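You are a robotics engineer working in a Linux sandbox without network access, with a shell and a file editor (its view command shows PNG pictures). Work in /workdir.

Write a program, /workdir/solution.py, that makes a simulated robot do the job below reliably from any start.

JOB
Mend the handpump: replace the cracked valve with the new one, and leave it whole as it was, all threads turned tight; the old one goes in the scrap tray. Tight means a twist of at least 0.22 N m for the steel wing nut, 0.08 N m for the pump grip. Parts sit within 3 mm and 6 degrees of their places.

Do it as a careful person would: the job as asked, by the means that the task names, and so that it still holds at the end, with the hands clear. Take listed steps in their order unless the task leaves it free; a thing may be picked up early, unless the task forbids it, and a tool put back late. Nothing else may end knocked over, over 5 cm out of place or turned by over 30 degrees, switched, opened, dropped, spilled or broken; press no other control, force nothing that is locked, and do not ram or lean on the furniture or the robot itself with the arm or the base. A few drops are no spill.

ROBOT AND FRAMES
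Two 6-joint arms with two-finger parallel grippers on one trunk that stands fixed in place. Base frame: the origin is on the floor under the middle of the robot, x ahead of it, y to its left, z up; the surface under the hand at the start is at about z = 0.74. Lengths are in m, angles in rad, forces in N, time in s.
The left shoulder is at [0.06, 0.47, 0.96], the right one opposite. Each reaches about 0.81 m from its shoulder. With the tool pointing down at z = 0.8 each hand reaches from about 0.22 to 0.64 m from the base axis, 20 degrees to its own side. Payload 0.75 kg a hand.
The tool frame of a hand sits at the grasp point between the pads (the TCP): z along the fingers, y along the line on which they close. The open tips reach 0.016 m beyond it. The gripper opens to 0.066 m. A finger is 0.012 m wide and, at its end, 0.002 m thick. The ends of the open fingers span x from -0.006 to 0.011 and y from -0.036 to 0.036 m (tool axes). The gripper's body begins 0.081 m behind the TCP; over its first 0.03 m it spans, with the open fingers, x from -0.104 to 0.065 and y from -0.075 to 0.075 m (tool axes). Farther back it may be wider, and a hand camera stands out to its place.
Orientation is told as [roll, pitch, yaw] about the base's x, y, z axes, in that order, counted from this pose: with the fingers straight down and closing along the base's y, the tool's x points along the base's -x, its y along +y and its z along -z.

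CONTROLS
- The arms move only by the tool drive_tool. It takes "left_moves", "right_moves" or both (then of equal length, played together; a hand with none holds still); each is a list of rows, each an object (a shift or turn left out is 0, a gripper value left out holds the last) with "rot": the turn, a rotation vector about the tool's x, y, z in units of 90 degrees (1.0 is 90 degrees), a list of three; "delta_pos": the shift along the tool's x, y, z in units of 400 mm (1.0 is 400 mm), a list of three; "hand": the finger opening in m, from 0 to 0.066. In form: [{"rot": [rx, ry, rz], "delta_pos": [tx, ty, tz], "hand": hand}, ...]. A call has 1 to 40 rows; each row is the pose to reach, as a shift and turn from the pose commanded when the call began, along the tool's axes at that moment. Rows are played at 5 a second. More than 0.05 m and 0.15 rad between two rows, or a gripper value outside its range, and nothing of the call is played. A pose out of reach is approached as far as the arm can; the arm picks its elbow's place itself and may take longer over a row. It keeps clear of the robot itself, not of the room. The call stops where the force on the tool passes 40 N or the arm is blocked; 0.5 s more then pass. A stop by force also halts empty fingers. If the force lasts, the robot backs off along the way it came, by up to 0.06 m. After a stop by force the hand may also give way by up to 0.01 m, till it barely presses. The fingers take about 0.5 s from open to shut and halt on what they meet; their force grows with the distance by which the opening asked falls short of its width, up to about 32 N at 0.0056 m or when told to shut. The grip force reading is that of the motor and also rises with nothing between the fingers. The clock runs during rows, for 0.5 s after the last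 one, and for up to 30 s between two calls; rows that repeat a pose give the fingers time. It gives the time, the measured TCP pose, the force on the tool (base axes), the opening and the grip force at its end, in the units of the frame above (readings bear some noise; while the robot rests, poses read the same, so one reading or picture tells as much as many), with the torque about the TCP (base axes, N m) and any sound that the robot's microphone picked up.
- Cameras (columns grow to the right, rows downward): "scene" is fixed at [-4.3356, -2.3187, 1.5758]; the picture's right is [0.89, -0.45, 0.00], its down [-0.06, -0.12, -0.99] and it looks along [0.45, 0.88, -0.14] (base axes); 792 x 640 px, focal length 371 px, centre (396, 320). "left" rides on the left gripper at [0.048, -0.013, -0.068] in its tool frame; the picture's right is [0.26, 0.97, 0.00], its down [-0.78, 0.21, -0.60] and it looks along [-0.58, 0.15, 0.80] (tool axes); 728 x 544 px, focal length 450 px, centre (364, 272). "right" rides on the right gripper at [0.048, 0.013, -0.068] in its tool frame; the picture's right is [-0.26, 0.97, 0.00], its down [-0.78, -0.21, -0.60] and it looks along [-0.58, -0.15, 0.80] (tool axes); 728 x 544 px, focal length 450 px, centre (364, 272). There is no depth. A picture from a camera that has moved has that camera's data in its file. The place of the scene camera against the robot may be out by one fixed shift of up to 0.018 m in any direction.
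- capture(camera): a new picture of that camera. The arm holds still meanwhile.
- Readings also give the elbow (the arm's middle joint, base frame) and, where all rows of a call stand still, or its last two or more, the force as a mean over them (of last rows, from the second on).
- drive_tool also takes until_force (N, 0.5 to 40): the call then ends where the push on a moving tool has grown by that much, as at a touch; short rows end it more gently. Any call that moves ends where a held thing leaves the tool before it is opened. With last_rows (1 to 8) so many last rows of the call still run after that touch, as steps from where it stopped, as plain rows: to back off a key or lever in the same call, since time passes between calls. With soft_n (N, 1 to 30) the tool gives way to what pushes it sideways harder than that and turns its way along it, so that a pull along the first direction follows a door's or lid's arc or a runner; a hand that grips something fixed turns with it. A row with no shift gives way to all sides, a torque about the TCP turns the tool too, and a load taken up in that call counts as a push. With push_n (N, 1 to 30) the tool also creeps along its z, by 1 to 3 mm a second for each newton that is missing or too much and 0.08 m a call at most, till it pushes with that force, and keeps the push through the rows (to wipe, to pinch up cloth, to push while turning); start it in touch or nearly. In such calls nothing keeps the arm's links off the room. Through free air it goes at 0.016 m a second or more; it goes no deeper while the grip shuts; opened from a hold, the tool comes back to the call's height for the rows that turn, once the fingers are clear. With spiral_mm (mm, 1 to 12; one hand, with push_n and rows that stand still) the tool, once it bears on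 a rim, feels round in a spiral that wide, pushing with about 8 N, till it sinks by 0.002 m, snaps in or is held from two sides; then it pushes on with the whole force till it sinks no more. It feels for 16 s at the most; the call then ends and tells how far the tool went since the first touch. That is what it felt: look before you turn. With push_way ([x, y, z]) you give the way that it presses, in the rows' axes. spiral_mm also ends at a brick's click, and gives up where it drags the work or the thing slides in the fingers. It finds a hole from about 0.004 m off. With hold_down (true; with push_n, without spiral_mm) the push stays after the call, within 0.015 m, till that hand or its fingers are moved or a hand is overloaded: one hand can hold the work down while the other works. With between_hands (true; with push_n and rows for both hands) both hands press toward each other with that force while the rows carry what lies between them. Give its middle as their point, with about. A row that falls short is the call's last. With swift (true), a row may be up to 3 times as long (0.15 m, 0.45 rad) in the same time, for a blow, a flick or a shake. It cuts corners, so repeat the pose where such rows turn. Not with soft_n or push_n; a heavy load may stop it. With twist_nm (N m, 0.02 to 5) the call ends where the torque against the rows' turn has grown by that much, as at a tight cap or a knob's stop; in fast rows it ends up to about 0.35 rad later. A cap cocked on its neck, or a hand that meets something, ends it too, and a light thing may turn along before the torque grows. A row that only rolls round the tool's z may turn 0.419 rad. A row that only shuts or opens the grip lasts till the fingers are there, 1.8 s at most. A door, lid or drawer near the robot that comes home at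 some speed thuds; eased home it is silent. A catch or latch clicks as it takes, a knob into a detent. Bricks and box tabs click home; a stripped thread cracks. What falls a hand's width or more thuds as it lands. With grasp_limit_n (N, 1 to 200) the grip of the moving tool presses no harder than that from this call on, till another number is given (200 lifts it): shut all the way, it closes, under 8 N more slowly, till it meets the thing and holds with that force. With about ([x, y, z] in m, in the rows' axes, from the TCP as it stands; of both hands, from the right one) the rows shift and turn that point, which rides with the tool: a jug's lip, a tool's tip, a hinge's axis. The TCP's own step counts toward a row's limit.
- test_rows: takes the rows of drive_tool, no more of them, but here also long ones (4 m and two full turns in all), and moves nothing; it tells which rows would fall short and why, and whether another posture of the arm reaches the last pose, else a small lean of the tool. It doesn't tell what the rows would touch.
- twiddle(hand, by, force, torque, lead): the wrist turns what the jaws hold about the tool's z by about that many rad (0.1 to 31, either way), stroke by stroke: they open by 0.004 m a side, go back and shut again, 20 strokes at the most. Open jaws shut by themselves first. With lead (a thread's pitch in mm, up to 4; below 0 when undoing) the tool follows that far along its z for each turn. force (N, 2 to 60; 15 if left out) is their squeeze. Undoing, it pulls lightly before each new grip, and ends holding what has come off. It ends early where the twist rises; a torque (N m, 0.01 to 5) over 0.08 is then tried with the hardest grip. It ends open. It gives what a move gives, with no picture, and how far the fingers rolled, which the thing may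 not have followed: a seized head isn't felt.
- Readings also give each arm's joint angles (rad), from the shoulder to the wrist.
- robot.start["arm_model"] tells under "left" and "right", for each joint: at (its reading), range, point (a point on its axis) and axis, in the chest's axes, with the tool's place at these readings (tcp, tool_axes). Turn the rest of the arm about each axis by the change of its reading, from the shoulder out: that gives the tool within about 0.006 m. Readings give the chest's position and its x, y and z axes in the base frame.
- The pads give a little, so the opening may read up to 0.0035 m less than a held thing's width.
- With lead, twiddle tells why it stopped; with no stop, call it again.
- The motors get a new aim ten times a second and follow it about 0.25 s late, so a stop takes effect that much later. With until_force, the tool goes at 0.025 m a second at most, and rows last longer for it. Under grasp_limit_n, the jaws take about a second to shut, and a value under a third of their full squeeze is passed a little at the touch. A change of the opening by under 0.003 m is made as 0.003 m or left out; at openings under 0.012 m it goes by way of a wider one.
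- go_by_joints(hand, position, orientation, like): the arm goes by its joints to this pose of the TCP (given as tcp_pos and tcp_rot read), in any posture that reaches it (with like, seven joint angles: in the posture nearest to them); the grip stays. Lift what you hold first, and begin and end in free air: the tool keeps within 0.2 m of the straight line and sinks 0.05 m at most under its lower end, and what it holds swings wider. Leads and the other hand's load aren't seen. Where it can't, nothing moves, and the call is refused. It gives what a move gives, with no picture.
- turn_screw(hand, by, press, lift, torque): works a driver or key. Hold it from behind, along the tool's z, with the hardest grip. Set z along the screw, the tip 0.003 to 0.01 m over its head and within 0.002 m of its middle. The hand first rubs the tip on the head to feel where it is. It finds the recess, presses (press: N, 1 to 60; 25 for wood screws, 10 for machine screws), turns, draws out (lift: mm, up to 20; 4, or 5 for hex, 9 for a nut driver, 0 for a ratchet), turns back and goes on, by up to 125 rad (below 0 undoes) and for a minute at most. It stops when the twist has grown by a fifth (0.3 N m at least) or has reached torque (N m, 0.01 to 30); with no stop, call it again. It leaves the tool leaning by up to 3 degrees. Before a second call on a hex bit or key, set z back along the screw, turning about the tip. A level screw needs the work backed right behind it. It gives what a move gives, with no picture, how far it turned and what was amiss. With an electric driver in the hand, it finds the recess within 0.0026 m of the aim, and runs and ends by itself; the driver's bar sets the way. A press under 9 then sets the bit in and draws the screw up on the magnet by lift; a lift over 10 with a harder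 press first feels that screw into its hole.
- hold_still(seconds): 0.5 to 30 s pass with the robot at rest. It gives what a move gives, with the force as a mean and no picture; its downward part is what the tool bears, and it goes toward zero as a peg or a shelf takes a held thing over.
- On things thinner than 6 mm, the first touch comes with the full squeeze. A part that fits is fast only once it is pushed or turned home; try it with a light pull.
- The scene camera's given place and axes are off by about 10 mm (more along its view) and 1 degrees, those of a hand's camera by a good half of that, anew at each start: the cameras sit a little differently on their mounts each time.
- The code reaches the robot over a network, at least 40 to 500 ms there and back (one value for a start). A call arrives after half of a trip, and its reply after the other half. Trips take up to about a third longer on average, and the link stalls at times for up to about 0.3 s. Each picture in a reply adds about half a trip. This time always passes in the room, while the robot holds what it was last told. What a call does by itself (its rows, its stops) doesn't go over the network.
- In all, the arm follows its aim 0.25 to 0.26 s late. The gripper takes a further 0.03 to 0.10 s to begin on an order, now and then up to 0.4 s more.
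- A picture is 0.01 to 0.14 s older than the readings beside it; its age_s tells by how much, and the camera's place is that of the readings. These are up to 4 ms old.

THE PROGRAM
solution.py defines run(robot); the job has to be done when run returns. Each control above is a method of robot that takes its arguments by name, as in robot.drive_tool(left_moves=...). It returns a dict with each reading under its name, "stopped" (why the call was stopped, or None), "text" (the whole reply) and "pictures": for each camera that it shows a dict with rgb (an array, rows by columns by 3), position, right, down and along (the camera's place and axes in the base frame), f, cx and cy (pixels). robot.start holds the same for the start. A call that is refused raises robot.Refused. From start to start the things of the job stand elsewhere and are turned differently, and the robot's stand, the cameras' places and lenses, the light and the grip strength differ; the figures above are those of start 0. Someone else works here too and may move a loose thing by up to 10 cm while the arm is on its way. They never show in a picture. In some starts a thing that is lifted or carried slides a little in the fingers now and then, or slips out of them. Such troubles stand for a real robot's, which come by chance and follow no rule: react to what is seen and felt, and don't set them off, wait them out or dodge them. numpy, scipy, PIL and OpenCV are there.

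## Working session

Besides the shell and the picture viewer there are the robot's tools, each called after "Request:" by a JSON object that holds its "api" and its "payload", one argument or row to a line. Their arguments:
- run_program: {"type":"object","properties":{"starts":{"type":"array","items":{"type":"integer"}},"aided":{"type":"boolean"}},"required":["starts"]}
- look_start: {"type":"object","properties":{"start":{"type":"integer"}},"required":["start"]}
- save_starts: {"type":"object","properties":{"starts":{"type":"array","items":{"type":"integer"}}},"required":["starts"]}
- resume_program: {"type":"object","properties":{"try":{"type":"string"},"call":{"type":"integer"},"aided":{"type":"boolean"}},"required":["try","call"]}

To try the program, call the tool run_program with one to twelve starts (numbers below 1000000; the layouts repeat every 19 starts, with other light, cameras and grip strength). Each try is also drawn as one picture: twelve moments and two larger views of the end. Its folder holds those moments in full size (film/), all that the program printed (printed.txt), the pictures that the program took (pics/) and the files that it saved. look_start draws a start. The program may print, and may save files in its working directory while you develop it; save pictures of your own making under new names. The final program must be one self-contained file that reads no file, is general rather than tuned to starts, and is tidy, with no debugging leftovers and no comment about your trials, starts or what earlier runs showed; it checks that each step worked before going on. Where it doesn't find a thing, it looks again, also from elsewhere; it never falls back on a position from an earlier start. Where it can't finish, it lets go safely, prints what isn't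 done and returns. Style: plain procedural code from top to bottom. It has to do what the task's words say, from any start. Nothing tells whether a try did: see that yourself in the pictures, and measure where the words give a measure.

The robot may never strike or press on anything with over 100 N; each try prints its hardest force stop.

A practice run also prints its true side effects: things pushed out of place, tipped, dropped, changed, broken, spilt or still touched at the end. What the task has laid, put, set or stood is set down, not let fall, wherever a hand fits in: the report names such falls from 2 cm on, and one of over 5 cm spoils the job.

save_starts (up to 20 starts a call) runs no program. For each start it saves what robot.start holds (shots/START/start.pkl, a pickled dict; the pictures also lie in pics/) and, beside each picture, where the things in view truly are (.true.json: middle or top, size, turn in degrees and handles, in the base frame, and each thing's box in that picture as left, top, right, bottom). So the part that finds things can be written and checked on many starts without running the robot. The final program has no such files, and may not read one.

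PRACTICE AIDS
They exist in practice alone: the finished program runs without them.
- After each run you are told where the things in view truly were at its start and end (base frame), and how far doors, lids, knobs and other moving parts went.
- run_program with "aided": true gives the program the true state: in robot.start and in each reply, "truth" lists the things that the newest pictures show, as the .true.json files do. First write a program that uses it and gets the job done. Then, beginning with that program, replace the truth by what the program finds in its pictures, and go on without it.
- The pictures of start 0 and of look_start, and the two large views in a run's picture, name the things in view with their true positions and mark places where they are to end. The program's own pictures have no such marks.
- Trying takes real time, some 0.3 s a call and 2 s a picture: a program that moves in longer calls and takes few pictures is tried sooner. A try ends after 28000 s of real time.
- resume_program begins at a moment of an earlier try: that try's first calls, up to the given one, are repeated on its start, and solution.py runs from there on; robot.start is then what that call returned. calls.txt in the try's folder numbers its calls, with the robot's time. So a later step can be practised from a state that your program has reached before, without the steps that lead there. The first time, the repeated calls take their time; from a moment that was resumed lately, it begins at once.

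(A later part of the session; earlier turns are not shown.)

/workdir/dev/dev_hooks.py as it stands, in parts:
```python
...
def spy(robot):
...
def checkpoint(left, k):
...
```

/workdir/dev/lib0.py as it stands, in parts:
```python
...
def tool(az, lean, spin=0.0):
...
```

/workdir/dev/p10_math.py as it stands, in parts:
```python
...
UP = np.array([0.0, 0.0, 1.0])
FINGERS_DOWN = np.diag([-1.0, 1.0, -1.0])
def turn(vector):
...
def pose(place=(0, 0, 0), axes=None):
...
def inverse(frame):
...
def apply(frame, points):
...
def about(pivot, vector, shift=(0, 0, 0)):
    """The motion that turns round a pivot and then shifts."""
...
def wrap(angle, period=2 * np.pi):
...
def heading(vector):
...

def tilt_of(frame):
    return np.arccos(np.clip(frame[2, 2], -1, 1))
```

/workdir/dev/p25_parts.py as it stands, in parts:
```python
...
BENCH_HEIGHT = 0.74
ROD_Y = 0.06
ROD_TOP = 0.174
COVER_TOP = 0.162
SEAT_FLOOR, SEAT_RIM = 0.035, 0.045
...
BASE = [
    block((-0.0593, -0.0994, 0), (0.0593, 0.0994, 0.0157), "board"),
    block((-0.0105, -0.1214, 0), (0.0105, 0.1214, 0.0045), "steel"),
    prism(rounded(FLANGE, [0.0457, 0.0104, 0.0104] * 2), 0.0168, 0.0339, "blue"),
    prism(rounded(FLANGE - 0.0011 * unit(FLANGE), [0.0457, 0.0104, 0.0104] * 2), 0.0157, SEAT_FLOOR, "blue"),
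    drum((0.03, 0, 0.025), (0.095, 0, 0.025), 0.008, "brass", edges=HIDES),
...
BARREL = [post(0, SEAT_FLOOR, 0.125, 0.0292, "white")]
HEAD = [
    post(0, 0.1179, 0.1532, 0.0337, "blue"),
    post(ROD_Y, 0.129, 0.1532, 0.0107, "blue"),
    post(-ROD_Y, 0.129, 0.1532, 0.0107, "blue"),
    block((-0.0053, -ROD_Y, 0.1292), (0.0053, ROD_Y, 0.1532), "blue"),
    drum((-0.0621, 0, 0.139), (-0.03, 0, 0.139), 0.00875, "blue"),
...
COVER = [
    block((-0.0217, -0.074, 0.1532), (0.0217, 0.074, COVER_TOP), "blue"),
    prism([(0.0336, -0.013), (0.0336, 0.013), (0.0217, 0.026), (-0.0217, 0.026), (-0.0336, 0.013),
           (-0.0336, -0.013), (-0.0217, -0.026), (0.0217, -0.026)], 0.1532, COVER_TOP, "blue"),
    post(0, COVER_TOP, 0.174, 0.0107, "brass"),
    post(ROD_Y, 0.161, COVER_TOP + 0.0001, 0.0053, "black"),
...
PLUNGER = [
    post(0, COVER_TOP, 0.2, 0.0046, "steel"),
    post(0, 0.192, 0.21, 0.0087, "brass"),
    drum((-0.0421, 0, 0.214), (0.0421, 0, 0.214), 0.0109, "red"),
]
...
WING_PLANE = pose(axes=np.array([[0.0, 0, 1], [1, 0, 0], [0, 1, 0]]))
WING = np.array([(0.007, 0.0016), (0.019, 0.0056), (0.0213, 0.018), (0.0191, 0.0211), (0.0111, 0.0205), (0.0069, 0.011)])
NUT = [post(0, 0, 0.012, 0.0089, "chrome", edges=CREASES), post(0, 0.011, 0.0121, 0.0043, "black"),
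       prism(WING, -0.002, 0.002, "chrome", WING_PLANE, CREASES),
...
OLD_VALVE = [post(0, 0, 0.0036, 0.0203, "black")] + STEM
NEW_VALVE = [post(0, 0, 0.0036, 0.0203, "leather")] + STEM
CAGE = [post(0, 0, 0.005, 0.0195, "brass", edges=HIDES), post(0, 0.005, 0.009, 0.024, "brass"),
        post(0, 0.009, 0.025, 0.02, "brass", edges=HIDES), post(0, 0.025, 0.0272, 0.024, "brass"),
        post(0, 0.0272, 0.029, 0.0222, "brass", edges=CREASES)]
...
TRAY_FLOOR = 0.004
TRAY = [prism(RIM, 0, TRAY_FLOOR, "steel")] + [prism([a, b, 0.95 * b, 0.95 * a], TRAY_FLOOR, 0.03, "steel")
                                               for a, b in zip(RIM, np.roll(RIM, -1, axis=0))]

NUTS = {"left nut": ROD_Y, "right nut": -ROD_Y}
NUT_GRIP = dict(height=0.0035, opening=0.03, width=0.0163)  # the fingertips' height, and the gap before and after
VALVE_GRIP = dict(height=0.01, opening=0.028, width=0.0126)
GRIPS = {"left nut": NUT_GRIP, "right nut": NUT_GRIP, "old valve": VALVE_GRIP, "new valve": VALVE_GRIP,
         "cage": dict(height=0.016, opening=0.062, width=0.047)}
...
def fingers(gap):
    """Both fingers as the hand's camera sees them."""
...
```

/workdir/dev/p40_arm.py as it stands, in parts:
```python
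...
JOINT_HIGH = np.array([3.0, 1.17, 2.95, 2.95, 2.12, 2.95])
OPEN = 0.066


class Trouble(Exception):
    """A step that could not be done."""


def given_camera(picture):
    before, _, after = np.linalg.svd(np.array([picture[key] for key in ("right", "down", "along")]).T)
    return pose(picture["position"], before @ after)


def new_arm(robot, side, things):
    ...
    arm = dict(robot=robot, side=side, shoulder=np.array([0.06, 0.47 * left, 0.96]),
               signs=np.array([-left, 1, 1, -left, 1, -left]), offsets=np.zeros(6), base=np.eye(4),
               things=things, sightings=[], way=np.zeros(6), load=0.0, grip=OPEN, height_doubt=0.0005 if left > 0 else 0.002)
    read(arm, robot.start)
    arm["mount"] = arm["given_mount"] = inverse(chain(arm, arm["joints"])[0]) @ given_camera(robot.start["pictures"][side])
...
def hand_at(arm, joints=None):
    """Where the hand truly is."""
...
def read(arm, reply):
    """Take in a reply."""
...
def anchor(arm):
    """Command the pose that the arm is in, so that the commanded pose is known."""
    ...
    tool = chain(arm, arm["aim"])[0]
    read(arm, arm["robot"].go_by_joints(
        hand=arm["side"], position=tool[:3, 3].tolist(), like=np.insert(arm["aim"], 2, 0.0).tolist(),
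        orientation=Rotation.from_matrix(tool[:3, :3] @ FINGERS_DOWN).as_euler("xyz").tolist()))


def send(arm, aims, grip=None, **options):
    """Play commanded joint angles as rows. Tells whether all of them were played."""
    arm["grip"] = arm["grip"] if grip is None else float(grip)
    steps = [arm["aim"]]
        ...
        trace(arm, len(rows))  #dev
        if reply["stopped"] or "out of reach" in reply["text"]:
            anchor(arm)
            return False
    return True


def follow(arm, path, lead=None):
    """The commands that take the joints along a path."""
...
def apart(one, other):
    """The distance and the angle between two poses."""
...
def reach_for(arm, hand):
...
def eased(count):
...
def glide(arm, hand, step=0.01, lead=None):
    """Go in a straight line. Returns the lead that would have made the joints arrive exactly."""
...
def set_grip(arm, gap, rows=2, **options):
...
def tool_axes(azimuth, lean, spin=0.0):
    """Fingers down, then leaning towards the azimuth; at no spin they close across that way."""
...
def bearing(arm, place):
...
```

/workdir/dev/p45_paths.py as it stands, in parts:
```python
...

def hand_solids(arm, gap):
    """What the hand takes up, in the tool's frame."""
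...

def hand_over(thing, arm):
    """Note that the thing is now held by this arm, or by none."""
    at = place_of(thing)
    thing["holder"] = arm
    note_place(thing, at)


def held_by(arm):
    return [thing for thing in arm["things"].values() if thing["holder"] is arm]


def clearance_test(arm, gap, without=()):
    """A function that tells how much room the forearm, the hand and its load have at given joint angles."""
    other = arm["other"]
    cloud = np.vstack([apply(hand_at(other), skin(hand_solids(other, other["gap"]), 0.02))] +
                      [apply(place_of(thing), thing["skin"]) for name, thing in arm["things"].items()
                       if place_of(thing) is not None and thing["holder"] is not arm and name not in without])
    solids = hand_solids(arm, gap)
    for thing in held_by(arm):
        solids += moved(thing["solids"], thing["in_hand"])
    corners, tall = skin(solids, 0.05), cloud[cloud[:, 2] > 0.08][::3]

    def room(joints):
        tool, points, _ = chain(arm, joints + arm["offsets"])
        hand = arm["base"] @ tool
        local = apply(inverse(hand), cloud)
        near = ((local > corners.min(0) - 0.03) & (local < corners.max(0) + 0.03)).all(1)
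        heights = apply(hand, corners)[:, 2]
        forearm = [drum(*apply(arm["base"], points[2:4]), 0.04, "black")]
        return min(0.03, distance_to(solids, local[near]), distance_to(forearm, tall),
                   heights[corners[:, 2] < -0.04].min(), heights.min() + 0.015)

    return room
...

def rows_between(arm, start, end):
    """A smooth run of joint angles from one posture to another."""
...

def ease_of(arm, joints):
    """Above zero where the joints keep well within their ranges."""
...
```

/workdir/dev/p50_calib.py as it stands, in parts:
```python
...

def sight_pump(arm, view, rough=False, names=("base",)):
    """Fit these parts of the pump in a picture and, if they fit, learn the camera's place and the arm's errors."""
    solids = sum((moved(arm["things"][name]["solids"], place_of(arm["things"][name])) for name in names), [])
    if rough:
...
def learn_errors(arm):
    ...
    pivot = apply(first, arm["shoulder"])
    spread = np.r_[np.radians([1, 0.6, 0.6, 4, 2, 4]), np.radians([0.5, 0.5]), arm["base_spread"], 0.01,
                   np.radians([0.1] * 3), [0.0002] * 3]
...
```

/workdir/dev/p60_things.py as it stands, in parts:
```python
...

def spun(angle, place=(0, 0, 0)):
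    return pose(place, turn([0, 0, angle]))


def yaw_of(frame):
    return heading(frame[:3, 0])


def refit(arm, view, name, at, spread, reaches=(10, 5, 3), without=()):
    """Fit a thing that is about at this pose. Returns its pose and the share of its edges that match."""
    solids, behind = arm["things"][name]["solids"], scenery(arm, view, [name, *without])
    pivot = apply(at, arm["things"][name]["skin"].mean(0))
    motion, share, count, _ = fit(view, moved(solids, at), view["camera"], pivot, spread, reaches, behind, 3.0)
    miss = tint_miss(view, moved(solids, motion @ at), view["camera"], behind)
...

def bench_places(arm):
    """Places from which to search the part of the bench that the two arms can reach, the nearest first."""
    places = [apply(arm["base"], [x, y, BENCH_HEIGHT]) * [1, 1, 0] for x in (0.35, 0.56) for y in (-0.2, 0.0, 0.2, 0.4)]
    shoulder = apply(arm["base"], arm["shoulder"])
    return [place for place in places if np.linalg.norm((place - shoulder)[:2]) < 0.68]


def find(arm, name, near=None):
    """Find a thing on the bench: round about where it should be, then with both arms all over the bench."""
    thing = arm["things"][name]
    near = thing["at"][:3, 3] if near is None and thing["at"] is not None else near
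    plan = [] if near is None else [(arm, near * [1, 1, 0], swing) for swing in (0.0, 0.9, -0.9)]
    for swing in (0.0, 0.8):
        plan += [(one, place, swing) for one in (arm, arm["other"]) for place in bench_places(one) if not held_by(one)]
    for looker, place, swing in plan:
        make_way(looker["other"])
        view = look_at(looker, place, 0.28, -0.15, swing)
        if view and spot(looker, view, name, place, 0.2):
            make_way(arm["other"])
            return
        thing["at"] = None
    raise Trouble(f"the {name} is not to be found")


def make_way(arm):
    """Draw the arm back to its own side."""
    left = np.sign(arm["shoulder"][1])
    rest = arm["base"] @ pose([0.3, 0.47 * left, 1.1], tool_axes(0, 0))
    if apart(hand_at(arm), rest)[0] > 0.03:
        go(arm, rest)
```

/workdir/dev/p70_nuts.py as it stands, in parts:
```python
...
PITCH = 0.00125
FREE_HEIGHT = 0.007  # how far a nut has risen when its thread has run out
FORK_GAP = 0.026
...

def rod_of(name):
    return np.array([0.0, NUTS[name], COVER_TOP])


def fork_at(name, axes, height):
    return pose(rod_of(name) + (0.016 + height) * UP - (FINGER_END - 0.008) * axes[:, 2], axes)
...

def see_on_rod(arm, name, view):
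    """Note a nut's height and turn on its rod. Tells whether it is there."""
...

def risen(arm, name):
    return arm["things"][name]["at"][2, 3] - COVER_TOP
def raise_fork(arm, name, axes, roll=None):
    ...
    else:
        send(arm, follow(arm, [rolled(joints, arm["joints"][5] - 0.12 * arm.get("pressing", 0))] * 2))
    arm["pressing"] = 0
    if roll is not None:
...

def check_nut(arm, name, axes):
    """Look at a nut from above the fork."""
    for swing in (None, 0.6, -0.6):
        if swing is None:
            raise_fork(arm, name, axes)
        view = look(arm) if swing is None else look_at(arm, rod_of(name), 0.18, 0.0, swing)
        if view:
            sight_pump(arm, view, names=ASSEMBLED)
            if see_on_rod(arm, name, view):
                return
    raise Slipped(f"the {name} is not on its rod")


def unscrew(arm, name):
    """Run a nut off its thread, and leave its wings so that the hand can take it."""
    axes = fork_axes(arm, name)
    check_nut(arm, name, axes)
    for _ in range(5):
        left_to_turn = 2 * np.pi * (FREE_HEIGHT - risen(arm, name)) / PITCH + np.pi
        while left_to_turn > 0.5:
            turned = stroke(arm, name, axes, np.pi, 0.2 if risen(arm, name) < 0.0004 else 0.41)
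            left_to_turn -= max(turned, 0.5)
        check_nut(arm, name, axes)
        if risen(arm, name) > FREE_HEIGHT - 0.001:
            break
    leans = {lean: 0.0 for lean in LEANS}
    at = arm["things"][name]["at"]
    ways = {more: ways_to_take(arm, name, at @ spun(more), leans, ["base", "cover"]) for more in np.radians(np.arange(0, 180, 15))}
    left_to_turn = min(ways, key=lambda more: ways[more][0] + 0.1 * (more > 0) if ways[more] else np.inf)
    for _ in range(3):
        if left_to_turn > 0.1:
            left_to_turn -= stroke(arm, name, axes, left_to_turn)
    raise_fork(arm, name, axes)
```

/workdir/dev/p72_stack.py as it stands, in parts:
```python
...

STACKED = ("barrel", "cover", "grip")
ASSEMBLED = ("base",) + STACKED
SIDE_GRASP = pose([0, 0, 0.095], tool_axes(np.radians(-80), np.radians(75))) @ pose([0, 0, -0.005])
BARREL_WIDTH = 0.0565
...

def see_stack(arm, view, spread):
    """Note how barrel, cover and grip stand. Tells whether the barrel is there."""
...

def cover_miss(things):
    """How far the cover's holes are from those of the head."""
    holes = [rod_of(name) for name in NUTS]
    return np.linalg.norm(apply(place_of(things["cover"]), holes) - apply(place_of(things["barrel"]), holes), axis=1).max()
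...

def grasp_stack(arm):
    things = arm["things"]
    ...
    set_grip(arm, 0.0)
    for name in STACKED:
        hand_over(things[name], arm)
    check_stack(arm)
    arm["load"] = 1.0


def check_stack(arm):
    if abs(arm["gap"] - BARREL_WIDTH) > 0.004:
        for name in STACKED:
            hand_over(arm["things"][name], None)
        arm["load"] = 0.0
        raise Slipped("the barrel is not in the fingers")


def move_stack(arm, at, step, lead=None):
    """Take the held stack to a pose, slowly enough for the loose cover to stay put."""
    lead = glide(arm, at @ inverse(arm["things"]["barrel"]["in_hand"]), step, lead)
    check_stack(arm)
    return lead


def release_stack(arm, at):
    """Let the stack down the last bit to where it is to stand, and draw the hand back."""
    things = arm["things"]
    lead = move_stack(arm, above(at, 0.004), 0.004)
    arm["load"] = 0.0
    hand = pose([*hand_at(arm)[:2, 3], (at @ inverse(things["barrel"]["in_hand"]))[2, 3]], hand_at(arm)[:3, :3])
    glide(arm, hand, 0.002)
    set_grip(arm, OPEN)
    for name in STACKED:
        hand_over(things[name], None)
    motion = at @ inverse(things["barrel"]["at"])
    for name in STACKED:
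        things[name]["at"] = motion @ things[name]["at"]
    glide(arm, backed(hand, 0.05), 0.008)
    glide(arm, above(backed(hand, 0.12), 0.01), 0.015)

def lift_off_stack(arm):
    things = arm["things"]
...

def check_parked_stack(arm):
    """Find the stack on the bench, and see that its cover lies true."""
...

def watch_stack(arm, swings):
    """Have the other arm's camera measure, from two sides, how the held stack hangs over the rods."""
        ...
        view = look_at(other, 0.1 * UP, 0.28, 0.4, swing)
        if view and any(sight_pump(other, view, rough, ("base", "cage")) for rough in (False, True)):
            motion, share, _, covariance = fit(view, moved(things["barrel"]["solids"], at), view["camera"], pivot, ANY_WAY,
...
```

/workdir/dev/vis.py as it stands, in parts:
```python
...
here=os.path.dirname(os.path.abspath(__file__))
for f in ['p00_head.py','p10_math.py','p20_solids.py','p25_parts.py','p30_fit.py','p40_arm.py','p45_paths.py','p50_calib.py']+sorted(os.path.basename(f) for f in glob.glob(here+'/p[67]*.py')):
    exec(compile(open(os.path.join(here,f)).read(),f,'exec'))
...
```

```bash
cd /workdir/dev; mkdir -p old; cp p[0-9]*.py old/; python - <<'E'
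s=open('p25_parts.py').read()
s=s.replace('''WING = np.array([(0.007, 0.0016), (0.019, 0.0056), (0.0213, 0.018), (0.0191, 0.0211), (0.0111, 0.0205), (0.0069, 0.011)])
NUT = [post(0, 0, 0.012, 0.0089, "chrome", edges=CREASES), post(0, 0.011, 0.0121, 0.0043, "black"),''','''WING = np.array([(0.007, 0.0011), (0.019, 0.0051), (0.0213, 0.0175), (0.0191, 0.0206), (0.0111, 0.02), (0.0069, 0.0105)])
NUT = [post(0, 0, 0.0115, 0.0089, "chrome", edges=CREASES), post(0, 0.011, 0.0116, 0.0043, "black"),''')
s=s.replace('STACK = BARREL + HEAD + COVER + PLUNGER\n','')
s=s.replace('''NUTS = {"left nut": ROD_Y, "right nut": -ROD_Y}
''','''SHAPES = {"base": BASE, "barrel": BARREL + HEAD, "cover": COVER, "grip": PLUNGER, "left nut": NUT, "right nut": NUT,
          "cage": CAGE, "old valve": OLD_VALVE, "new valve": NEW_VALVE, "tray": TRAY}
NUTS = ("left nut", "right nut")
STACKED = ("barrel", "cover", "grip")
HOMES = {name: np.array(place, float) for name, place in {  # where the parts sit in the whole pump
    "base": (0, 0, 0), "barrel": (0, 0, 0), "cover": (0, 0, 0), "grip": (0, 0, 0),
    "left nut": (0, ROD_Y, COVER_TOP), "right nut": (0, -ROD_Y, COVER_TOP),
    "old valve": (0, 0, SEAT_FLOOR), "new valve": (0, 0, SEAT_FLOOR), "cage": (0, 0, 0.04)}.items()}
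''')
open('p25_parts.py','w').write(s)

s=open('p40_arm.py').read()
s=s.replace('''OPEN = 0.066

''','''OPEN = 0.066
ABOVE_ALL = 0.25  # the height that a hand keeps till its arm has seen the pump

''')
s=s.replace('''    """A step that could not be done."""

''','''    """A step that could not be done."""


class Slipped(Trouble):
    """A thing is not where it should be, in the fingers or elsewhere; the step can be begun again."""

''')
s=s.replace('''               signs=np.array([-left, 1, 1, -left, 1, -left]), offsets=np.zeros(6), base=np.eye(4),
               things=things, sightings=[], way=np.zeros(6), load=0.0, grip=OPEN, height_doubt=0.0005 if left > 0 else 0.002)
''','''               signs=np.array([-left, 1, 1, -left, 1, -left]), offsets=np.zeros(6), base=pose(-BENCH_HEIGHT * UP),
               things=things, sightings=[], load=0.0, grip=OPEN, pressing=0, floor=ABOVE_ALL,
               base_doubt=[0.17, 0.1, 0.1] if left > 0 else [0.03, 0.01, 0.01], height_doubt=0.0005 if left > 0 else 0.003)
''')
s=s.replace('''    read(arm, arm["robot"].go_by_joints(
        hand=arm["side"], position=tool[:3, 3].tolist(), like=np.insert(arm["aim"], 2, 0.0).tolist(),
        orientation=Rotation.from_matrix(tool[:3, :3] @ FINGERS_DOWN).as_euler("xyz").tolist()))
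''','''    try:
        read(arm, arm["robot"].go_by_joints(
            hand=arm["side"], position=tool[:3, 3].tolist(), like=np.insert(arm["aim"], 2, 0.0).tolist(),
            orientation=Rotation.from_matrix(tool[:3, :3] @ FINGERS_DOWN).as_euler("xyz").tolist()))
    except arm["robot"].Refused:
        note("anchor refused")  #dev
        arm["aim"] = arm["joints"]
''')
s=s.replace('''        if reply["stopped"] or "out of reach" in reply["text"]:
            anchor(arm)
            return False
    return True
''','''        stopped = reply["stopped"] or "out of reach" in reply["text"]
        if stopped:
            anchor(arm)
        if held_by(arm) and arm["gap"] < arm["width"] - 0.004:
            count_as_let_go(arm)
            raise Slipped(f"the {arm['side']} hand has lost what it held")
        if stopped:
            return False
    return True
''')
open('p40_arm.py','w').write(s)

s=open('p45_paths.py').read()
s=s.replace('''def hand_over(thing, arm):
    """Note that the thing is now held by this arm, or by none."""
    at = place_of(thing)
    thing["holder"] = arm
    note_place(thing, at)


def held_by(arm):
    return [thing for thing in arm["things"].values() if thing["holder"] is arm]
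''','''def held_by(arm):
    return [thing for thing in arm["things"].values() if thing["holder"] is arm]


def count_as_held(arm, names):
    for name in names:
        thing = arm["things"][name]
        thing.update(holder=arm, in_hand=inverse(hand_at(arm)) @ thing["at"])
    arm["width"] = arm["gap"]


def count_as_let_go(arm):
    for thing in held_by(arm):
        thing.update(at=place_of(thing), holder=None)
    arm["load"] = 0.0


def at_home(things, name, within=0.003):
    at = place_of(things[name])
    return at is not None and np.linalg.norm(at[:3, 3] - HOMES[name]) < within and not things[name]["holder"]
''')
s=s.replace('''        heights = apply(hand, corners)[:, 2]
        forearm = [drum(*apply(arm["base"], points[2:4]), 0.04, "black")]
        return min(0.03, distance_to(solids, local[near]), distance_to(forearm, tall),
                   heights[corners[:, 2] < -0.04].min(), heights.min() + 0.015)
''','''        x, y, z = apply(tool, corners).T
        heights = apply(hand, corners)[:, 2] - arm["floor"]
        forearm = [drum(*apply(arm["base"], points[2:4]), 0.04, "black")]
        beyond = np.maximum(np.minimum(WORK_AREA[0] - x, y - WORK_AREA[1]), z - BENCH_HEIGHT - 0.28)
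        return min(0.03, distance_to(solids, local[near]), distance_to(forearm, tall), beyond.min(),
                   heights[corners[:, 2] < -0.04].min(), heights.min() + 0.015)
''')
s=s.replace('''def hand_solids(arm, gap):''','''WORK_AREA = (0.78, -0.42)  # farther ahead or to the right, where other things may stand, the hands keep high


def hand_solids(arm, gap):''')
a=s.index("def rows_between"); b=s.index("def ease_of")
s=s[:a]+'''def rows_between(arm, start, end, pace):
    """A smooth run of joint angles from one posture to another."""
    marks = [hand_at(arm, start + share * (end - start)) for share in np.linspace(0, 1, 5)]
    shift, angle = 4 * np.max([apart(a, b) for a, b in zip(marks, marks[1:])], axis=0)
    count = int(np.ceil(max(shift / 0.03, angle / 0.105, np.abs(end - start).max() / 0.16, 0.1) / pace))
    return [start + share * (end - start) for share in eased(count)]


def route(arm, goal, without):
    """The quickest way with room to a posture, by way of postures above and beside its two ends."""
    room = clearance_test(arm, max(arm["gap"], arm["grip"]), without)
    marks = [arm["joints"], goal]
    ends, rooms = [hand_at(arm, mark) for mark in marks], [room(mark) for mark in marks]
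    top = max(end[2, 3] for end in ends)
    for end in ends:
        marks += [raised(arm, end, top + more) for more in (0.0, 0.03, 0.06, 0.1, 0.15, 0.2, 0.26)]
        marks += [raised(arm, pose([x, y, 0]) @ end, height) for x, y in ((-0.06, 0), (0.06, 0), (0, -0.06), (0, 0.06))
                  for height in (end[2, 3] + 0.01, top + 0.06, top + 0.15)]
    marks = [mark for mark in marks if mark is not None]
    hands = [hand_at(arm, mark) for mark in marks]

    def length(one, other):
        return max(np.linalg.norm((hands[one] - hands[other])[:3, 3]) / 0.03, np.abs(marks[one] - marks[other]).max() / 0.13)

    def lack_of_room(one, other):
        lack = 0.0
        for share in sorted(np.linspace(1, 0, int(2.5 * length(one, other)) + 1, endpoint=False), key=lambda s: 7 * s % 1):
            joints = marks[one] + share * (marks[other] - marks[one])
            here, away = room(joints), np.array([apart(hand_at(arm, joints), end)[0] for end in ends])
            if here < min(0.006, *(rooms + 0.03 * away - 0.003)):
                return np.inf
            lack = max(lack, min(0.02, *(rooms + 0.12 * away - 0.003)) - here)
        return lack

    queue, reached = [(0.0, 0.0, 0, 0, 0.0)], {}
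    while queue and 1 not in reached:
        estimate, cost, mark, before, lack = heapq.heappop(queue)
        if mark in reached or estimate == np.inf:
            continue
        if lack < 0:
            lack = lack_of_room(before, mark)
            heapq.heappush(queue, (estimate + 800 * lack, cost + 800 * lack, mark, before, lack))
            continue
        reached[mark] = before, lack
        for other in set(range(len(marks))) - set(reached):
            further = cost + length(mark, other) + 1.5
            heapq.heappush(queue, (further + length(other, 1), further, other, mark, -1.0))
    if 1 not in reached:
        raise Trouble(f"there is no free way for the {arm['side']} arm")
    path, mark = [], 1
    while mark:
        before, lack = reached[mark]
        path, mark = rows_between(arm, marks[before], marks[mark], 0.6 if lack > 0.003 else 1.0) + path, before
        note("   leg", hands[mark][:3, 3], round(lack, 4))  #dev
    return path


def go(arm, hand, without=()):
    """Go to a pose, round whatever stands in the way."""
    for _ in range(2):
        if send(arm, follow(arm, route(arm, reach_for(arm, hand), without))):
            return
    raise Trouble(f"the {arm['side']} arm was stopped on its way")


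def make_way(arm):
    """Draw the arm back to its own side."""
    rest = arm["base"] @ pose([0.3, 0.47 * np.sign(arm["shoulder"][1]), 1.1], tool_axes(0, 0))
    if apart(hand_at(arm), rest)[0] > 0.06:
        go(arm, rest)


'''+s[b:]
open('p45_paths.py','w').write(s)

s=open('p00_head.py').read()
open('p00_head.py','w').write('import heapq\n\n'+s)

s=open('p50_calib.py').read()
s=s.replace('arm["base_spread"]','arm["base_doubt"]')
s=s.replace('''def sight_pump(arm, view, rough=False, names=("base",)):
    """Fit these parts of the pump in a picture and, if they fit, learn the camera's place and the arm's errors."""
    solids =''','''def sight_pump(arm, view, rough=False, without=()):
    """Fit the pump in a picture and, if it fits, learn the camera's place and the arm's errors from it."""
    names = [name for name in ("base", "cage") + STACKED if at_home(arm["things"], name) and name not in without]
    solids =''')
s+='''

def learn_camera(arm):
    """Find the camera's place on the hand, with the fingers against the bench."""
    for y in (0.3, 0.15, 0.0):
        look_from = watching(arm, apply(arm["base"], [0.42, y * np.sign(arm["shoulder"][1]), BENCH_HEIGHT]),
                             tool_axes(yaw_of(arm["base"]) - 0.5 * np.sign(arm["shoulder"][1]), -0.35), 0.42)
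        go(arm, look_from)
        views = [look(arm)]
        for gap in (0.045, 0.025):
            set_grip(arm, gap)
            views.append(look(arm))
        arm["grip"] = OPEN
        if learn_mount(arm, views):
            return
    raise Trouble(f"the {arm['side']} camera does not show its fingers")


def blue_middle(arm, view, height, usable=True):
    """The middle of what is blue over the bench, taken to be at this height. None if there is too little of it."""
    eye = view["camera"][:3, 3]
    rays = rays_through(view, view["camera"], np.argwhere(blue_of(view) & usable)[:, ::-1])
    rays = rays[rays[:, 2] < -0.15]
    spots = eye + rays * (height - eye[2]) / rays[:, 2:]
    x, y, _ = apply(inverse(arm["base"]), spots).T
    spots = spots[(x > 0.2) & (x < WORK_AREA[0]) & (y > WORK_AREA[1] + 0.1)]
    return np.median(spots, axis=0) if len(spots) > 1200 else None


def find_pump(arm):
    """Find the pump on the bench. From then on, poses are counted from it."""
    things, first = arm["things"], arm["base"]
    solids = sum((things[name]["solids"] for name in ("base",) + STACKED), [])
    for swing in (0.0, 0.7, -0.7):
        for y in (0.2, -0.05, 0.45):
            view = look_at(arm, [0.47, y, 0.1], 0.36, -0.1, swing)
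            middle = blue_middle(arm, view, 0.11) if view else None
            if middle is None:
                continue
            hiding, hand = scenery(arm, view, things), inverse(first) @ hand_at(arm)
            bases = [inverse(spun(yaw, middle * [1, 1, 0])) @ first for yaw in np.radians(np.arange(0, 360, 15))]
            scores = [aim_by_blue(view, solids, base @ hand @ arm["mount"], moved(hiding, base @ inverse(first)))[1]
                      for base in bases]
            note("pump", middle, np.round(scores, 2))  #dev
            for best in np.argsort(scores)[::-1][:4]:
                arm["base"] = arm["other"]["base"] = bases[best]
                view["camera"] = hand_at(arm) @ arm["mount"]
                if sight_pump(arm, view, True):
                    return
            arm["base"] = arm["other"]["base"] = first
    raise Trouble("the pump is not to be found")


def learn_arm(arm, tour):
    """Look at the pump from several sides (distance, lean, swing, spin) till the arm's errors are known."""
    for spare in (0.0, 0.25):
        for distance, lean, swing, spin in tour:
            view = look_at(arm, 0.12 * UP, distance, lean, swing + spare, spin)
            if view:
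                sight_pump(arm, view, len(arm["sightings"]) < 4) or sight_pump(arm, view, True)
            arm["floor"] = (ABOVE_ALL, ABOVE_ALL, 0.03, 0.0)[min(len(arm["sightings"]), 3)]
        if len(arm["sightings"]) >= max(len(tour) - 1, 3):
            note("offsets", arm["side"], np.degrees(arm["offsets"]), arm["errors"], inverse(arm["base"])[:3, 3])  #dev
            return
    raise Trouble(f"the {arm['side']} camera does not make out the pump")
'''
open('p50_calib.py','w').write(s)

s=open('p10_math.py').read()
s=s.replace('''def tilt_of(frame):''','''def spun(angle, place=(0, 0, 0)):
    return pose(place, turn([0, 0, angle]))


def above(frame, height):
    return pose(height * UP) @ frame


def yaw_of(frame):
    return heading(frame[:3, 0])


def tilt_of(frame):''')
open('p10_math.py','w').write(s)

s=open('p60_things.py').read()
a=s.index("def spun"); b=s.index("def refit")
s=s[:a]+s[b:]
a=s.index("def bench_places")
s=s[:a]+'''def bench_places(arm):
    """Places from which the arm can search its part of the bench."""
    left = np.sign(arm["shoulder"][1])
    places = [(0.36, 0.0), (0.56, -0.12), (0.56, 0.12), (0.35, 0.22 * left), (0.56, 0.36 * left), (0.35, 0.45 * left)]
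    return [apply(arm["base"], [x, y, BENCH_HEIGHT]) * [1, 1, 0] for x, y in places if y > WORK_AREA[1] + 0.1]


def find(arm, name):
    """Find a thing on the bench: round about where it was, then with both arms all over the bench."""
    thing = arm["things"][name]
    plan = [] if thing["at"] is None else [(arm, thing["at"][:3, 3] * [1, 1, 0], swing) for swing in (0.0, 0.9, -0.9)]
    for swing in (0.0, 0.8, -0.8):
        plan += [(one, place, swing) for one in (arm, arm["other"]) for place in bench_places(one)]
    for looker, place, swing in plan:
        make_way(looker["other"])
        view = look_at(looker, place, 0.28, -0.15, swing)
        if view and spot(looker, view, name, place, 0.2):
            return
        if view:
            thing["at"] = None
    raise Trouble(f"the {name} is not to be found")


def on_bench(thing):
    return thing["at"] is None or thing["at"][2, 3] < 0.012


def see_on_rod(arm, view, name):
    """Note a nut's height and turn on its rod. Tells whether it is there."""
    thing = arm["things"][name]
    spread = [0.01, 0.01, 0.2, 0.0007, 0.0007, 0.001]
    known = [] if on_bench(thing) else [spun(yaw_of(thing["at"]), [*HOMES[name][:2], thing["at"][2, 3]])]
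    if best_fit(arm, view, name, known, spread, least=0.68):
        return True
    rests = [spun(yaw, (COVER_TOP + height) * UP) for yaw in np.radians(np.arange(0, 180, 12)) for height in (0.001, 0.006)]
    guesses = likely_places(view, thing["solids"], view["camera"], rests, HOMES[name], 0.001, 1.0)
    return best_fit(arm, view, name, known + guesses, spread, (6, 4, 3), least=0.5)


def see_in_pump(arm, view, name):
    """Note how a part sits in the pump. Tells whether it is there."""
    sight_pump(arm, view, without=[name])
    if name in NUTS:
        return see_on_rod(arm, view, name)
    home = spun(yaw_of(arm["things"][name]["at"]), HOMES[name])
    cocked = [about(HOMES[name] + 0.018 * way, 0.25 * np.cross(way, -UP), -0.002 * way) @ home
              for way in (turn(angle * UP)[:, 0] for angle in np.arange(6) * np.pi / 3)]
    return (best_fit(arm, view, name, [home], [0.02, 0.02, 0.01, 0.002, 0.002, 0.001])
            or best_fit(arm, view, name, cocked + [above(home, 0.007)], ANY_WAY))


def find_in_pump(arm, name):
    """Look whether a part is in the pump."""
    make_way(arm["other"])
    for swing in (0.0, 0.6, -0.6):
        view = look_at(arm, HOMES[name], 0.2, 0.0, swing)
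        if view and see_in_pump(arm, view, name):
            return True
    return False


'''
open('p60_things.py','w').write(s)
E
cat > p65_carry.py <<'E'
# ---------------------------------------------------------------- carrying the small parts

LEANS = np.radians([0, 7, 14, 21, 28, 35, 42])
HOVER = 0.045
NUDGES = 0.001 * np.array([(0, 0, 0), (0, 0, 0), (1, 0, 0), (-1, 0, 0), (0, 1, 0), (0, -1, 0),
                           (1.5, 1.5, 0), (-1.5, -1.5, 0), (1.5, -1.5, 0), (-1.5, 1.5, 0)])


def grasps_of(name, lean):
    """The hand's poses, in a part's own frame, from which it can be taken with this lean."""
    azimuths = [90, -90, 70, -70, 110, -110] if name in NUTS else np.arange(-180, 180, 10)
    height = GRIPS[name]["height"] + 0.004 * np.sin(lean)
    return [tips_at(height * UP, tool_axes(np.radians(azimuth), lean)) for azimuth in azimuths]


def awkwardness(arm, hand):
    """A cost for leaning the hand and for turning it away from the arm's own direction."""
    return np.arccos(np.clip(-hand[2, 2], -1, 1)) + 0.1 * abs(wrap(heading(-hand[:3, 0]) - bearing(arm, hand[:3, 3])))


def way_to_take(arm, name, at, leans):
    """The best way to take a part at a pose: (cost, [hand, hand above it]), or None. Leans come with their costs."""
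    last = arm["things"][name].get("grasp")
    options = [(cost + awkwardness(arm, at @ grasp) + (0 if last is None else 0.3 * (apart(grasp, last)[1] > 0.1))
                + (abs(grasp[1, 1]) if name in NUTS else 0), [at @ grasp, above(at @ grasp, HOVER)])
               for lean, cost in leans.items() for grasp in grasps_of(name, lean)]
    return best_of(arm, options, GRIPS[name]["opening"], [name])


def leans_for(arm, name, place):
    """The leans with which a part can be set down at a place, with their costs."""
    leans = {}
    for lean in LEANS:
        turns = np.radians([0, 45, 90, 135]) if name in NUTS else [0.0]
        ways = [way_to_take(arm, name, spun(yaw, place), {lean: 0.0}) for yaw in turns]
        if any(ways):
            leans[lean] = min(way[0] for way in ways if way) - lean
    return leans


def take(arm, name, leans):
    """Pick a part up, after a last look at it from close by."""
    thing = arm["things"][name]
    make_way(arm["other"])
    for _ in range(3):
        way = way_to_take(arm, name, thing["at"], leans)
        if way is None:
            raise Slipped(f"the {arm['side']} hand cannot get at the {name}")
        grasp, before = inverse(thing["at"]) @ way[1][0], thing["at"]
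        arm["grip"] = GRIPS[name]["opening"]
        go(arm, way[1][1])
        view = look(arm)
        if not (spot(arm, view, name, before[:3, 3], 0.05) if on_bench(thing) else see_in_pump(arm, view, name)):
            raise Slipped(f"the {name} is not where it was")
        if apart(before, thing["at"])[0] < 0.008 and (name not in NUTS or apart(before, thing["at"])[1] < 0.2):
            break
    hand = (thing["at"] if name in NUTS else pose(thing["at"][:3, 3], before[:3, :3])) @ grasp
    glide(arm, hand, 0.003, glide(arm, above(hand, 0.008), 0.01))
    set_grip(arm, 0.0)
    if abs(arm["gap"] - GRIPS[name]["width"]) > 0.004:
        set_grip(arm, GRIPS[name]["opening"], 1)
        glide(arm, above(hand, HOVER), 0.012)
        raise Slipped(f"the fingers missed the {name}")
    count_as_held(arm, [name])
    thing["grasp"], thing["in_hand"][1, 3] = grasp, inverse(grasp)[1, 3]
    glide(arm, above(hand, 0.03), 0.008)


def see_in_hand(arm, view, name):
    """Measure how a part sits in the fingers."""
    at = place_of(arm["things"][name])
    guesses = [at] + [about(hand_at(arm)[:3, 3], way * 0.25 * hand_at(arm)[:3, 1]) @ at for way in (-1, 1)]
    return best_fit(arm, view, name, guesses, IN_FINGERS, (16, 8, 4, 3), least=0.5)


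def way_to_put(arm, name, place, height=HOVER):
    """The best pose for a held part, upright at a place, or None."""
    thing = arm["things"][name]
    options = []
    for yaw in np.radians(np.arange(-180, 180, 10)):
        hand = spun(yaw, place) @ inverse(thing["in_hand"])
        cost = awkwardness(arm, hand) + (abs(yaw) if name == "cage" and place[2] > SEAT_FLOOR else 0)
        options.append((cost, [above(hand, min(height, 0.02)), above(hand, HOVER)], spun(yaw, place)))
    way = best_of(arm, options, arm["gap"] + 0.012, ["new valve"] if name == "cage" else [])
    return None if way is None else way[2]


def bring_over(arm, name, place, height):
    """Carry a held part, upright, to a height above a place. Returns the pose that it is to have there."""
    at = way_to_put(arm, name, place, height)
    if at is None:
        raise Slipped(f"the {name} cannot be put there as it is held")
    go(arm, above(at @ inverse(arm["things"][name]["in_hand"]), height))
    return at


def let_go(arm, name):
    count_as_let_go(arm)
    set_grip(arm, GRIPS[name]["opening"])
    glide(arm, above(hand_at(arm), HOVER), 0.012)


def lower(arm, name, at):
    """Stand a held part at a pose that it hangs over."""
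    thing = arm["things"][name]
    hand = at @ inverse(thing["in_hand"])
    glide(arm, above(hand, -0.001), 0.003, glide(arm, above(hand, 0.008), 0.01))
    let_go(arm, name)
    thing["at"] = spun(yaw_of(thing["at"]), [*thing["at"][:2, 3], at[2, 3]])


def set_down(arm, name, place):
    """Stand a held part on the bench, and see that it stands."""
    at = bring_over(arm, name, place, HOVER)
    see_in_hand(arm, look(arm), name)
    lower(arm, name, at)
    if not spot(arm, look(arm), name, place, 0.05):
        raise Slipped(f"the {name} does not stand where it was put")


def fit_in(arm, name, place, rim):
    """Lower a held part into its narrow place in the pump. Where it misses, it stays `rim` higher and is tried again."""
    thing = arm["things"][name]
    at = bring_over(arm, name, place, rim + (0.018 if name == "cage" else 0.012))
    for nudge in NUDGES:
        view = look(arm)
        sight_pump(arm, view)
        see_in_hand(arm, view, name)
        hand = pose(nudge) @ at @ inverse(thing["in_hand"])
        lead = glide(arm, above(hand, rim + 0.006), 0.003)
        for height in (0.003, 0.001):
            lead = glide(arm, above(hand, rim + height), 0.002, lead)
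        glide(arm, above(hand, rim - 0.005), 0.002, lead)
        note("in", name, place_of(thing)[:3, 3] * 1000)  #dev
        if place_of(thing)[2, 3] < place[2] + rim - 0.002:
            glide(arm, above(hand, -0.0005), 0.003, lead)
            let_go(arm, name)
            thing["at"] = at
            return
        glide(arm, above(hand, rim + 0.012), 0.005)
    glide(arm, above(hand, HOVER), 0.008)
    set_down(arm, name, free_place([arm], name))
    raise Slipped(f"the {name} does not go into its place")


def free_place(arms, name):
    """A place on the bench that is clear of all things and in easy reach: before the pump, or between two arms."""
    arm = arms[0]
    wanted = np.array([-0.19, 0.1]) if len(arms) == 1 else apply(arm["base"], [0.31, 0.0, BENCH_HEIGHT])[:2]
    cloud = np.vstack([apply(place_of(thing), thing["skin"])[::5, :2] for other, thing in arm["things"].items()
                       if other != name and place_of(thing) is not None])
    steps = np.arange(-0.25, 0.251, 0.01)
    shifts = sorted(np.dstack(np.meshgrid(steps, steps)).reshape(-1, 2), key=np.linalg.norm)
    for farthest in (0.56, 0.6, 0.65):
        for place in np.c_[wanted + shifts, np.zeros(len(shifts))]:
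            world = apply(inverse(arm["base"]), place)
            reaches = [np.linalg.norm((world - one["shoulder"])[:2]) for one in arms]
            in_the_way = np.linalg.norm(place) < 0.17 or (place[1] > 0.09 and place[0] > -0.17)
            if (world[0] > 0.28 and 0.23 < min(reaches) and max(reaches) < farthest and not in_the_way
                    and np.linalg.norm(cloud - place[:2], axis=1).min() > 0.055):
                return place
    raise Trouble(f"there is no room on the bench for the {name}")


def fetch(arm, name, place):
    """Get a part into the hand so that it can be put at a place; by way of the bench, where need be."""
    thing = arm["things"][name]
    if thing["holder"] is arm and way_to_put(arm, name, place) is not None:
        return
    leans = leans_for(arm, name, place)
    for one in (arm, arm["other"]):
        may_take = not thing["holder"] and (on_bench(thing) or one["side"] == "left")
        if may_take and one is arm and way_to_take(arm, name, thing["at"], leans):
            break
        if may_take or thing["holder"] is one:
            between = free_place([arm] if one is arm and arm["side"] == "left" else [arm, arm["other"]], name)
            leans_between = leans_for(one, name, between)
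            if may_take and way_to_take(one, name, thing["at"], leans_between):
                take(one, name, leans_between)
            if thing["holder"] is one:
                set_down(one, name, between)
                break
    take(arm, name, leans)


E
python - <<'E'
s=open('/workdir/dev/p70_nuts.py').read()
s=s.replace('''def rod_of(name):
    return np.array([0.0, NUTS[name], COVER_TOP])


''','').replace('rod_of(name)','HOMES[name]').replace('FREE_HEIGHT = 0.007 ','FREE_HEIGHT = 0.0074 ').replace('arm.get("pressing", 0)','arm["pressing"]')
a=s.index("def see_on_rod"); b=s.index("def risen")
s=s[:a]+s[b:]
a=s.index("def check_nut")
s=s[:a]+'''def check_nut(arm, name, axes):
    """Look at a nut from just above it, or else from farther off."""
    raise_fork(arm, name, axes)
    if not see_in_pump(arm, look(arm), name):
        if not find_in_pump(arm, name):
            raise Slipped(f"the {name} is not on its rod")
        raise_fork(arm, name, axes)


def spin_nut(arm, name, axes, angle):
    """Turn a nut by about this angle, in quick strokes."""
    way, left_to_turn = np.sign(angle), abs(angle)
    while left_to_turn > 0.3:
        step = 0.2 if way > 0 and risen(arm, name) < 0.0004 else 0.41
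        left_to_turn -= max(way * stroke(arm, name, axes, way * min(left_to_turn, np.pi), step), 0.3)


def unscrew(arm, name, leans):
    """Run a nut off its thread, and leave its wings so that the hand can take it."""
    axes = fork_axes(arm, name)
    check_nut(arm, name, axes)
    for _ in range(4):
        spin_nut(arm, name, axes, 2 * np.pi * max(FREE_HEIGHT - risen(arm, name), 0) / PITCH + np.pi)
        check_nut(arm, name, axes)
        if risen(arm, name) > FREE_HEIGHT - 0.0008:
            break
    at = arm["things"][name]["at"]
    ways = {more: way_to_take(arm, name, at @ spun(more), leans) for more in np.radians([0, *range(30, 180, 15)])}
    spin_nut(arm, name, axes, min(ways, key=lambda more: ways[more][0] + 0.1 * (more > 0) if ways[more] else np.inf))
    raise_fork(arm, name, axes)


def run_down(arm, name, height):
    """Screw a nut down till it is this far above the cover."""
    axes = fork_axes(arm, name)
    check_nut(arm, name, axes)
    for _ in range(5):
        angle = 2 * np.pi * (risen(arm, name) - height) / PITCH
        if angle < 0.8:
            return
        spin_nut(arm, name, axes, -angle if angle < 3 * np.pi else np.pi * -np.floor(angle / np.pi - 1.5))
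        check_nut(arm, name, axes)
    raise Trouble(f"the {name} does not run down its thread")


'''
open('/workdir/dev/p70_nuts.py','w').write(s)

s=open('/workdir/dev/p72_stack.py').read()
s=s.replace('''STACKED = ("barrel", "cover", "grip")
ASSEMBLED = ("base",) + STACKED
''','').replace('rod_of(name)','HOMES[name]')
s=s.replace('''    for name in STACKED:
        hand_over(things[name], arm)
    check_stack(arm)
    arm["load"] = 1.0


def check_stack(arm):
    if abs(arm["gap"] - BARREL_WIDTH) > 0.004:
        for name in STACKED:
            hand_over(arm["things"][name], None)
        arm["load"] = 0.0
        raise Slipped("the barrel is not in the fingers")
''','''    if abs(arm["gap"] - BARREL_WIDTH) > 0.004:
        leave_stack(arm)
        raise Slipped("the fingers missed the barrel")
    count_as_held(arm, STACKED)
    arm["load"] = 1.0


def leave_stack(arm):
    hand = hand_at(arm)
    set_grip(arm, OPEN)
    glide(arm, backed(hand, 0.05), 0.008)
    glide(arm, above(backed(hand, 0.12), 0.01), 0.015)
''')
s=s.replace('''    lead = glide(arm, at @ inverse(arm["things"]["barrel"]["in_hand"]), step, lead)
    check_stack(arm)
    return lead
''','''    return glide(arm, at @ inverse(arm["things"]["barrel"]["in_hand"]), step, lead)
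''')
a=s.index("def release_stack"); b=s.index("def lift_off_stack")
s=s[:a]+'''def release_stack(arm, at):
    """Let the stack down the last bit to where it is to stand, and draw the hand back."""
    things = arm["things"]
    move_stack(arm, above(at, 0.004), 0.004)
    arm["load"] = 0.0
    glide(arm, above(hand_at(arm), at[2, 3] - place_of(things["barrel"])[2, 3]), 0.002)
    count_as_let_go(arm)
    motion = at @ inverse(things["barrel"]["at"])
    for name in STACKED:
        things[name]["at"] = motion @ things[name]["at"]
    leave_stack(arm)


'''+s[b:]
s=s.replace('''sight_pump(other, view, rough, ("base", "cage"))''','''sight_pump(other, view, rough)''')
a=s.index("def check_parked_stack"); b=s.index("def watch_stack")
s=s[:a]+'''def check_stack(arm):
    """Look at the standing stack, and see that its cover lies true."""
    things = arm["things"]
    on_rods, seen = at_home(things, "barrel", 0.01), False
    for swing in (0.0, 0.5, -0.5, 0.0, 0.9, -0.9):
        view = look_at(arm, apply(things["barrel"]["at"], 0.13 * UP), 0.24, 0.1, swing)
        if view and on_rods:
            sight_pump(arm, view, without=["cover", "grip"])
        if view and see_stack(arm, view):
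            note("cover miss", cover_miss(things))  #dev
            if cover_miss(things) < (0.0025 if on_rods else 0.0012):
                return
            square_cover(arm)
            seen = True
    raise Trouble("the cover does not lie true" if seen else "the pump's upper part is not to be found")


'''+s[b:]
a=s.index("def see_stack"); b=s.index("def cover_miss")
s=s[:a]+'''def see_stack(arm, view):
    """Note how barrel, cover and grip stand. Tells whether they are there."""
    things = arm["things"]
    before = things["barrel"]["at"]
    if not best_fit(arm, view, "barrel", [before], STANDING, (12, 6, 3)):
        return False
    for name in ("cover", "grip"):
        things[name]["at"] = things["barrel"]["at"] @ inverse(before) @ things[name]["at"]
    at = things["barrel"]["at"]
    riding = [above(at, 0.021)] + [at @ about(HOMES[name], [-0.175 * np.sign(HOMES[name][1]), 0, 0]) for name in NUTS]
    if not (best_fit(arm, view, "cover", [things["cover"]["at"], at], [0.01, 0.01, 0.1, 0.004, 0.004, 0.001], (14, 8, 4, 3))
            or best_fit(arm, view, "cover", riding, ANY_WAY, (14, 8, 4, 3))):
        return False
    turned = [things["grip"]["at"] @ spun(yaw) for yaw in (0.0, 0.3, -0.3, 0.6, -0.6)]
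    best_fit(arm, view, "grip", turned, [0.01, 0.01, 0.1, 0.004, 0.004, 0.001], (14, 8, 4, 3))
    return True


'''+s[b:]
s=s.replace('''def grasp_stack(arm):''','''def square_grip(arm):
    """Turn the pump's grip back to how it stood, by shutting the fingers on it."""
    grip = arm["things"]["grip"]
    grasps = [tips_at(0.206 * UP, tool_axes(azimuth, lean)) for azimuth in (0, np.pi) for lean in LEANS]
    way = best_of(arm, [(awkwardness(arm, grasp), [grasp, above(grasp, HOVER)]) for grasp in grasps], 0.05)
    if way and abs(wrap(yaw_of(grip["at"]), np.pi)) > np.radians(3.5):
        arm["grip"] = 0.05
        go(arm, way[1][1])
        glide(arm, way[1][0], 0.008)
        set_grip(arm, 0.018)
        set_grip(arm, 0.05)
        grip["at"] = np.eye(4)
        glide(arm, way[1][1], 0.012)


def grasp_stack(arm):''')
open('/workdir/dev/p72_stack.py','w').write(s)
E
cat > p75_job.py <<'E'
# ---------------------------------------------------------------- the job, step by step

LEFT_TOUR = [(0.27, 0.1, 0.6, 0), (0.26, 0.1, -0.3, 0), (0.24, 0.75, 0.6, 0), (0.24, 0.75, -0.45, 0),
             (0.25, 0.0, 0.0, -1.0), (0.26, 0.1, 0.0, 1.2), (0.25, 0.0, 0.0, 0)]
RIGHT_TOUR = [(0.32, 0.1, 0.0, 0), (0.3, 0.1, -0.5, 0.6), (0.3, 0.6, 0.5, 0), (0.28, 0.3, 0.0, -0.7)]


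def attempts(arm, name, count=5):
    """Count the attempts at a part; before each but the first, look for it unless a hand holds it."""
    thing = arm["things"][name]
    for attempt in range(count):
        if attempt and not thing["holder"]:
            near_home = name in HOMES and thing["at"] is not None and np.linalg.norm((thing["at"][:3, 3] - HOMES[name])[:2]) < 0.05
            if not (near_home and find_in_pump(arm, name)):
                if thing["at"] is not None:
                    thing["at"] = spun(yaw_of(thing["at"]), thing["at"][:3, 3] * [1, 1, 0])
                find(arm, name)
        yield attempt
    raise Trouble(f"the {name} would not stay in the fingers or in its place")


def get_to_know(left):
    right = left["other"]
    make_way(right)
    learn_camera(left)
    find_pump(left)
    learn_arm(left, LEFT_TOUR)
    right["base"] = left["base"]
    make_way(left)
    learn_camera(right)
    learn_arm(right, RIGHT_TOUR)
    find(right, "tray")
    find(right, "new valve")
    make_way(right)
    check_stack(left)


def take_out(arm, name):
    """Take a part out of the pump and stand it on the bench."""
    thing = arm["things"][name]
    for _ in attempts(arm, name):
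        if on_bench(thing) and not thing["holder"]:
            return
        try:
            place = free_place([arm], name)
            if name in NUTS and not thing["holder"]:
                unscrew(arm, name, leans_for(arm, name, place))
            fetch(arm, name, place)
            return set_down(arm, name, place)
        except Slipped as slip:
            print(slip)


def put_in(arm, name):
    """Put a part from the bench into the pump; a nut, on the end of its rod."""
    thing = arm["things"][name]
    place = HOMES[name] + (FREE_HEIGHT * UP if name in NUTS else 0)
    for _ in attempts(arm, name):
        try:
            if not sits(thing, place):
                fetch(arm, name, place)
                fit_in(arm, name, place, (ROD_TOP if name in NUTS else SEAT_RIM) - place[2])
                if not (see_in_pump(arm, look(arm), name) and sits(thing, place)):
                    raise Slipped(f"the {name} does not sit as it should")
            return
        except Slipped as slip:
            print(slip)


def sits(thing, place):
    return not thing["holder"] and np.linalg.norm(thing["at"][:3, 3] - place) < 0.0028 and tilt_of(thing["at"]) < 0.09


def scrap_old_valve(left):
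    things, name = left["things"], "old valve"
    for _ in attempts(left, name, 6):
        try:
            if in_tray(things):
                return
            place = apply(things["tray"]["at"], TRAY_FLOOR * UP)
            costs = [(min([lean + cost for lean, cost in leans_for(one, name, place).items()] + [np.inf]), one)
                     for one in (left, left["other"])]
            arm = left if costs[0][0] < max(costs[1][0], 0.65) else left["other"]
            fetch(arm, name, place)
            at = bring_over(arm, name, place, 0.07)
            view = look(arm)
            see_in_hand(arm, view, name)
            if not spot(arm, view, "tray", place, 0.1):
                find(arm, "tray")
            floor = apply(things["tray"]["at"], TRAY_FLOOR * UP)
            if np.linalg.norm(floor - place) > 0.012 or apart(place_of(things[name]), above(at, 0.07))[0] > 0.012:
                raise Slipped("the tray is not where it was")
            lower(arm, name, pose(floor, at[:3, :3]))
            if not (best_fit(arm, look(arm), name, [things[name]["at"]], ANY_WAY, least=0.4) and in_tray(things)):
                raise Slipped("the old valve is not seen in the tray")
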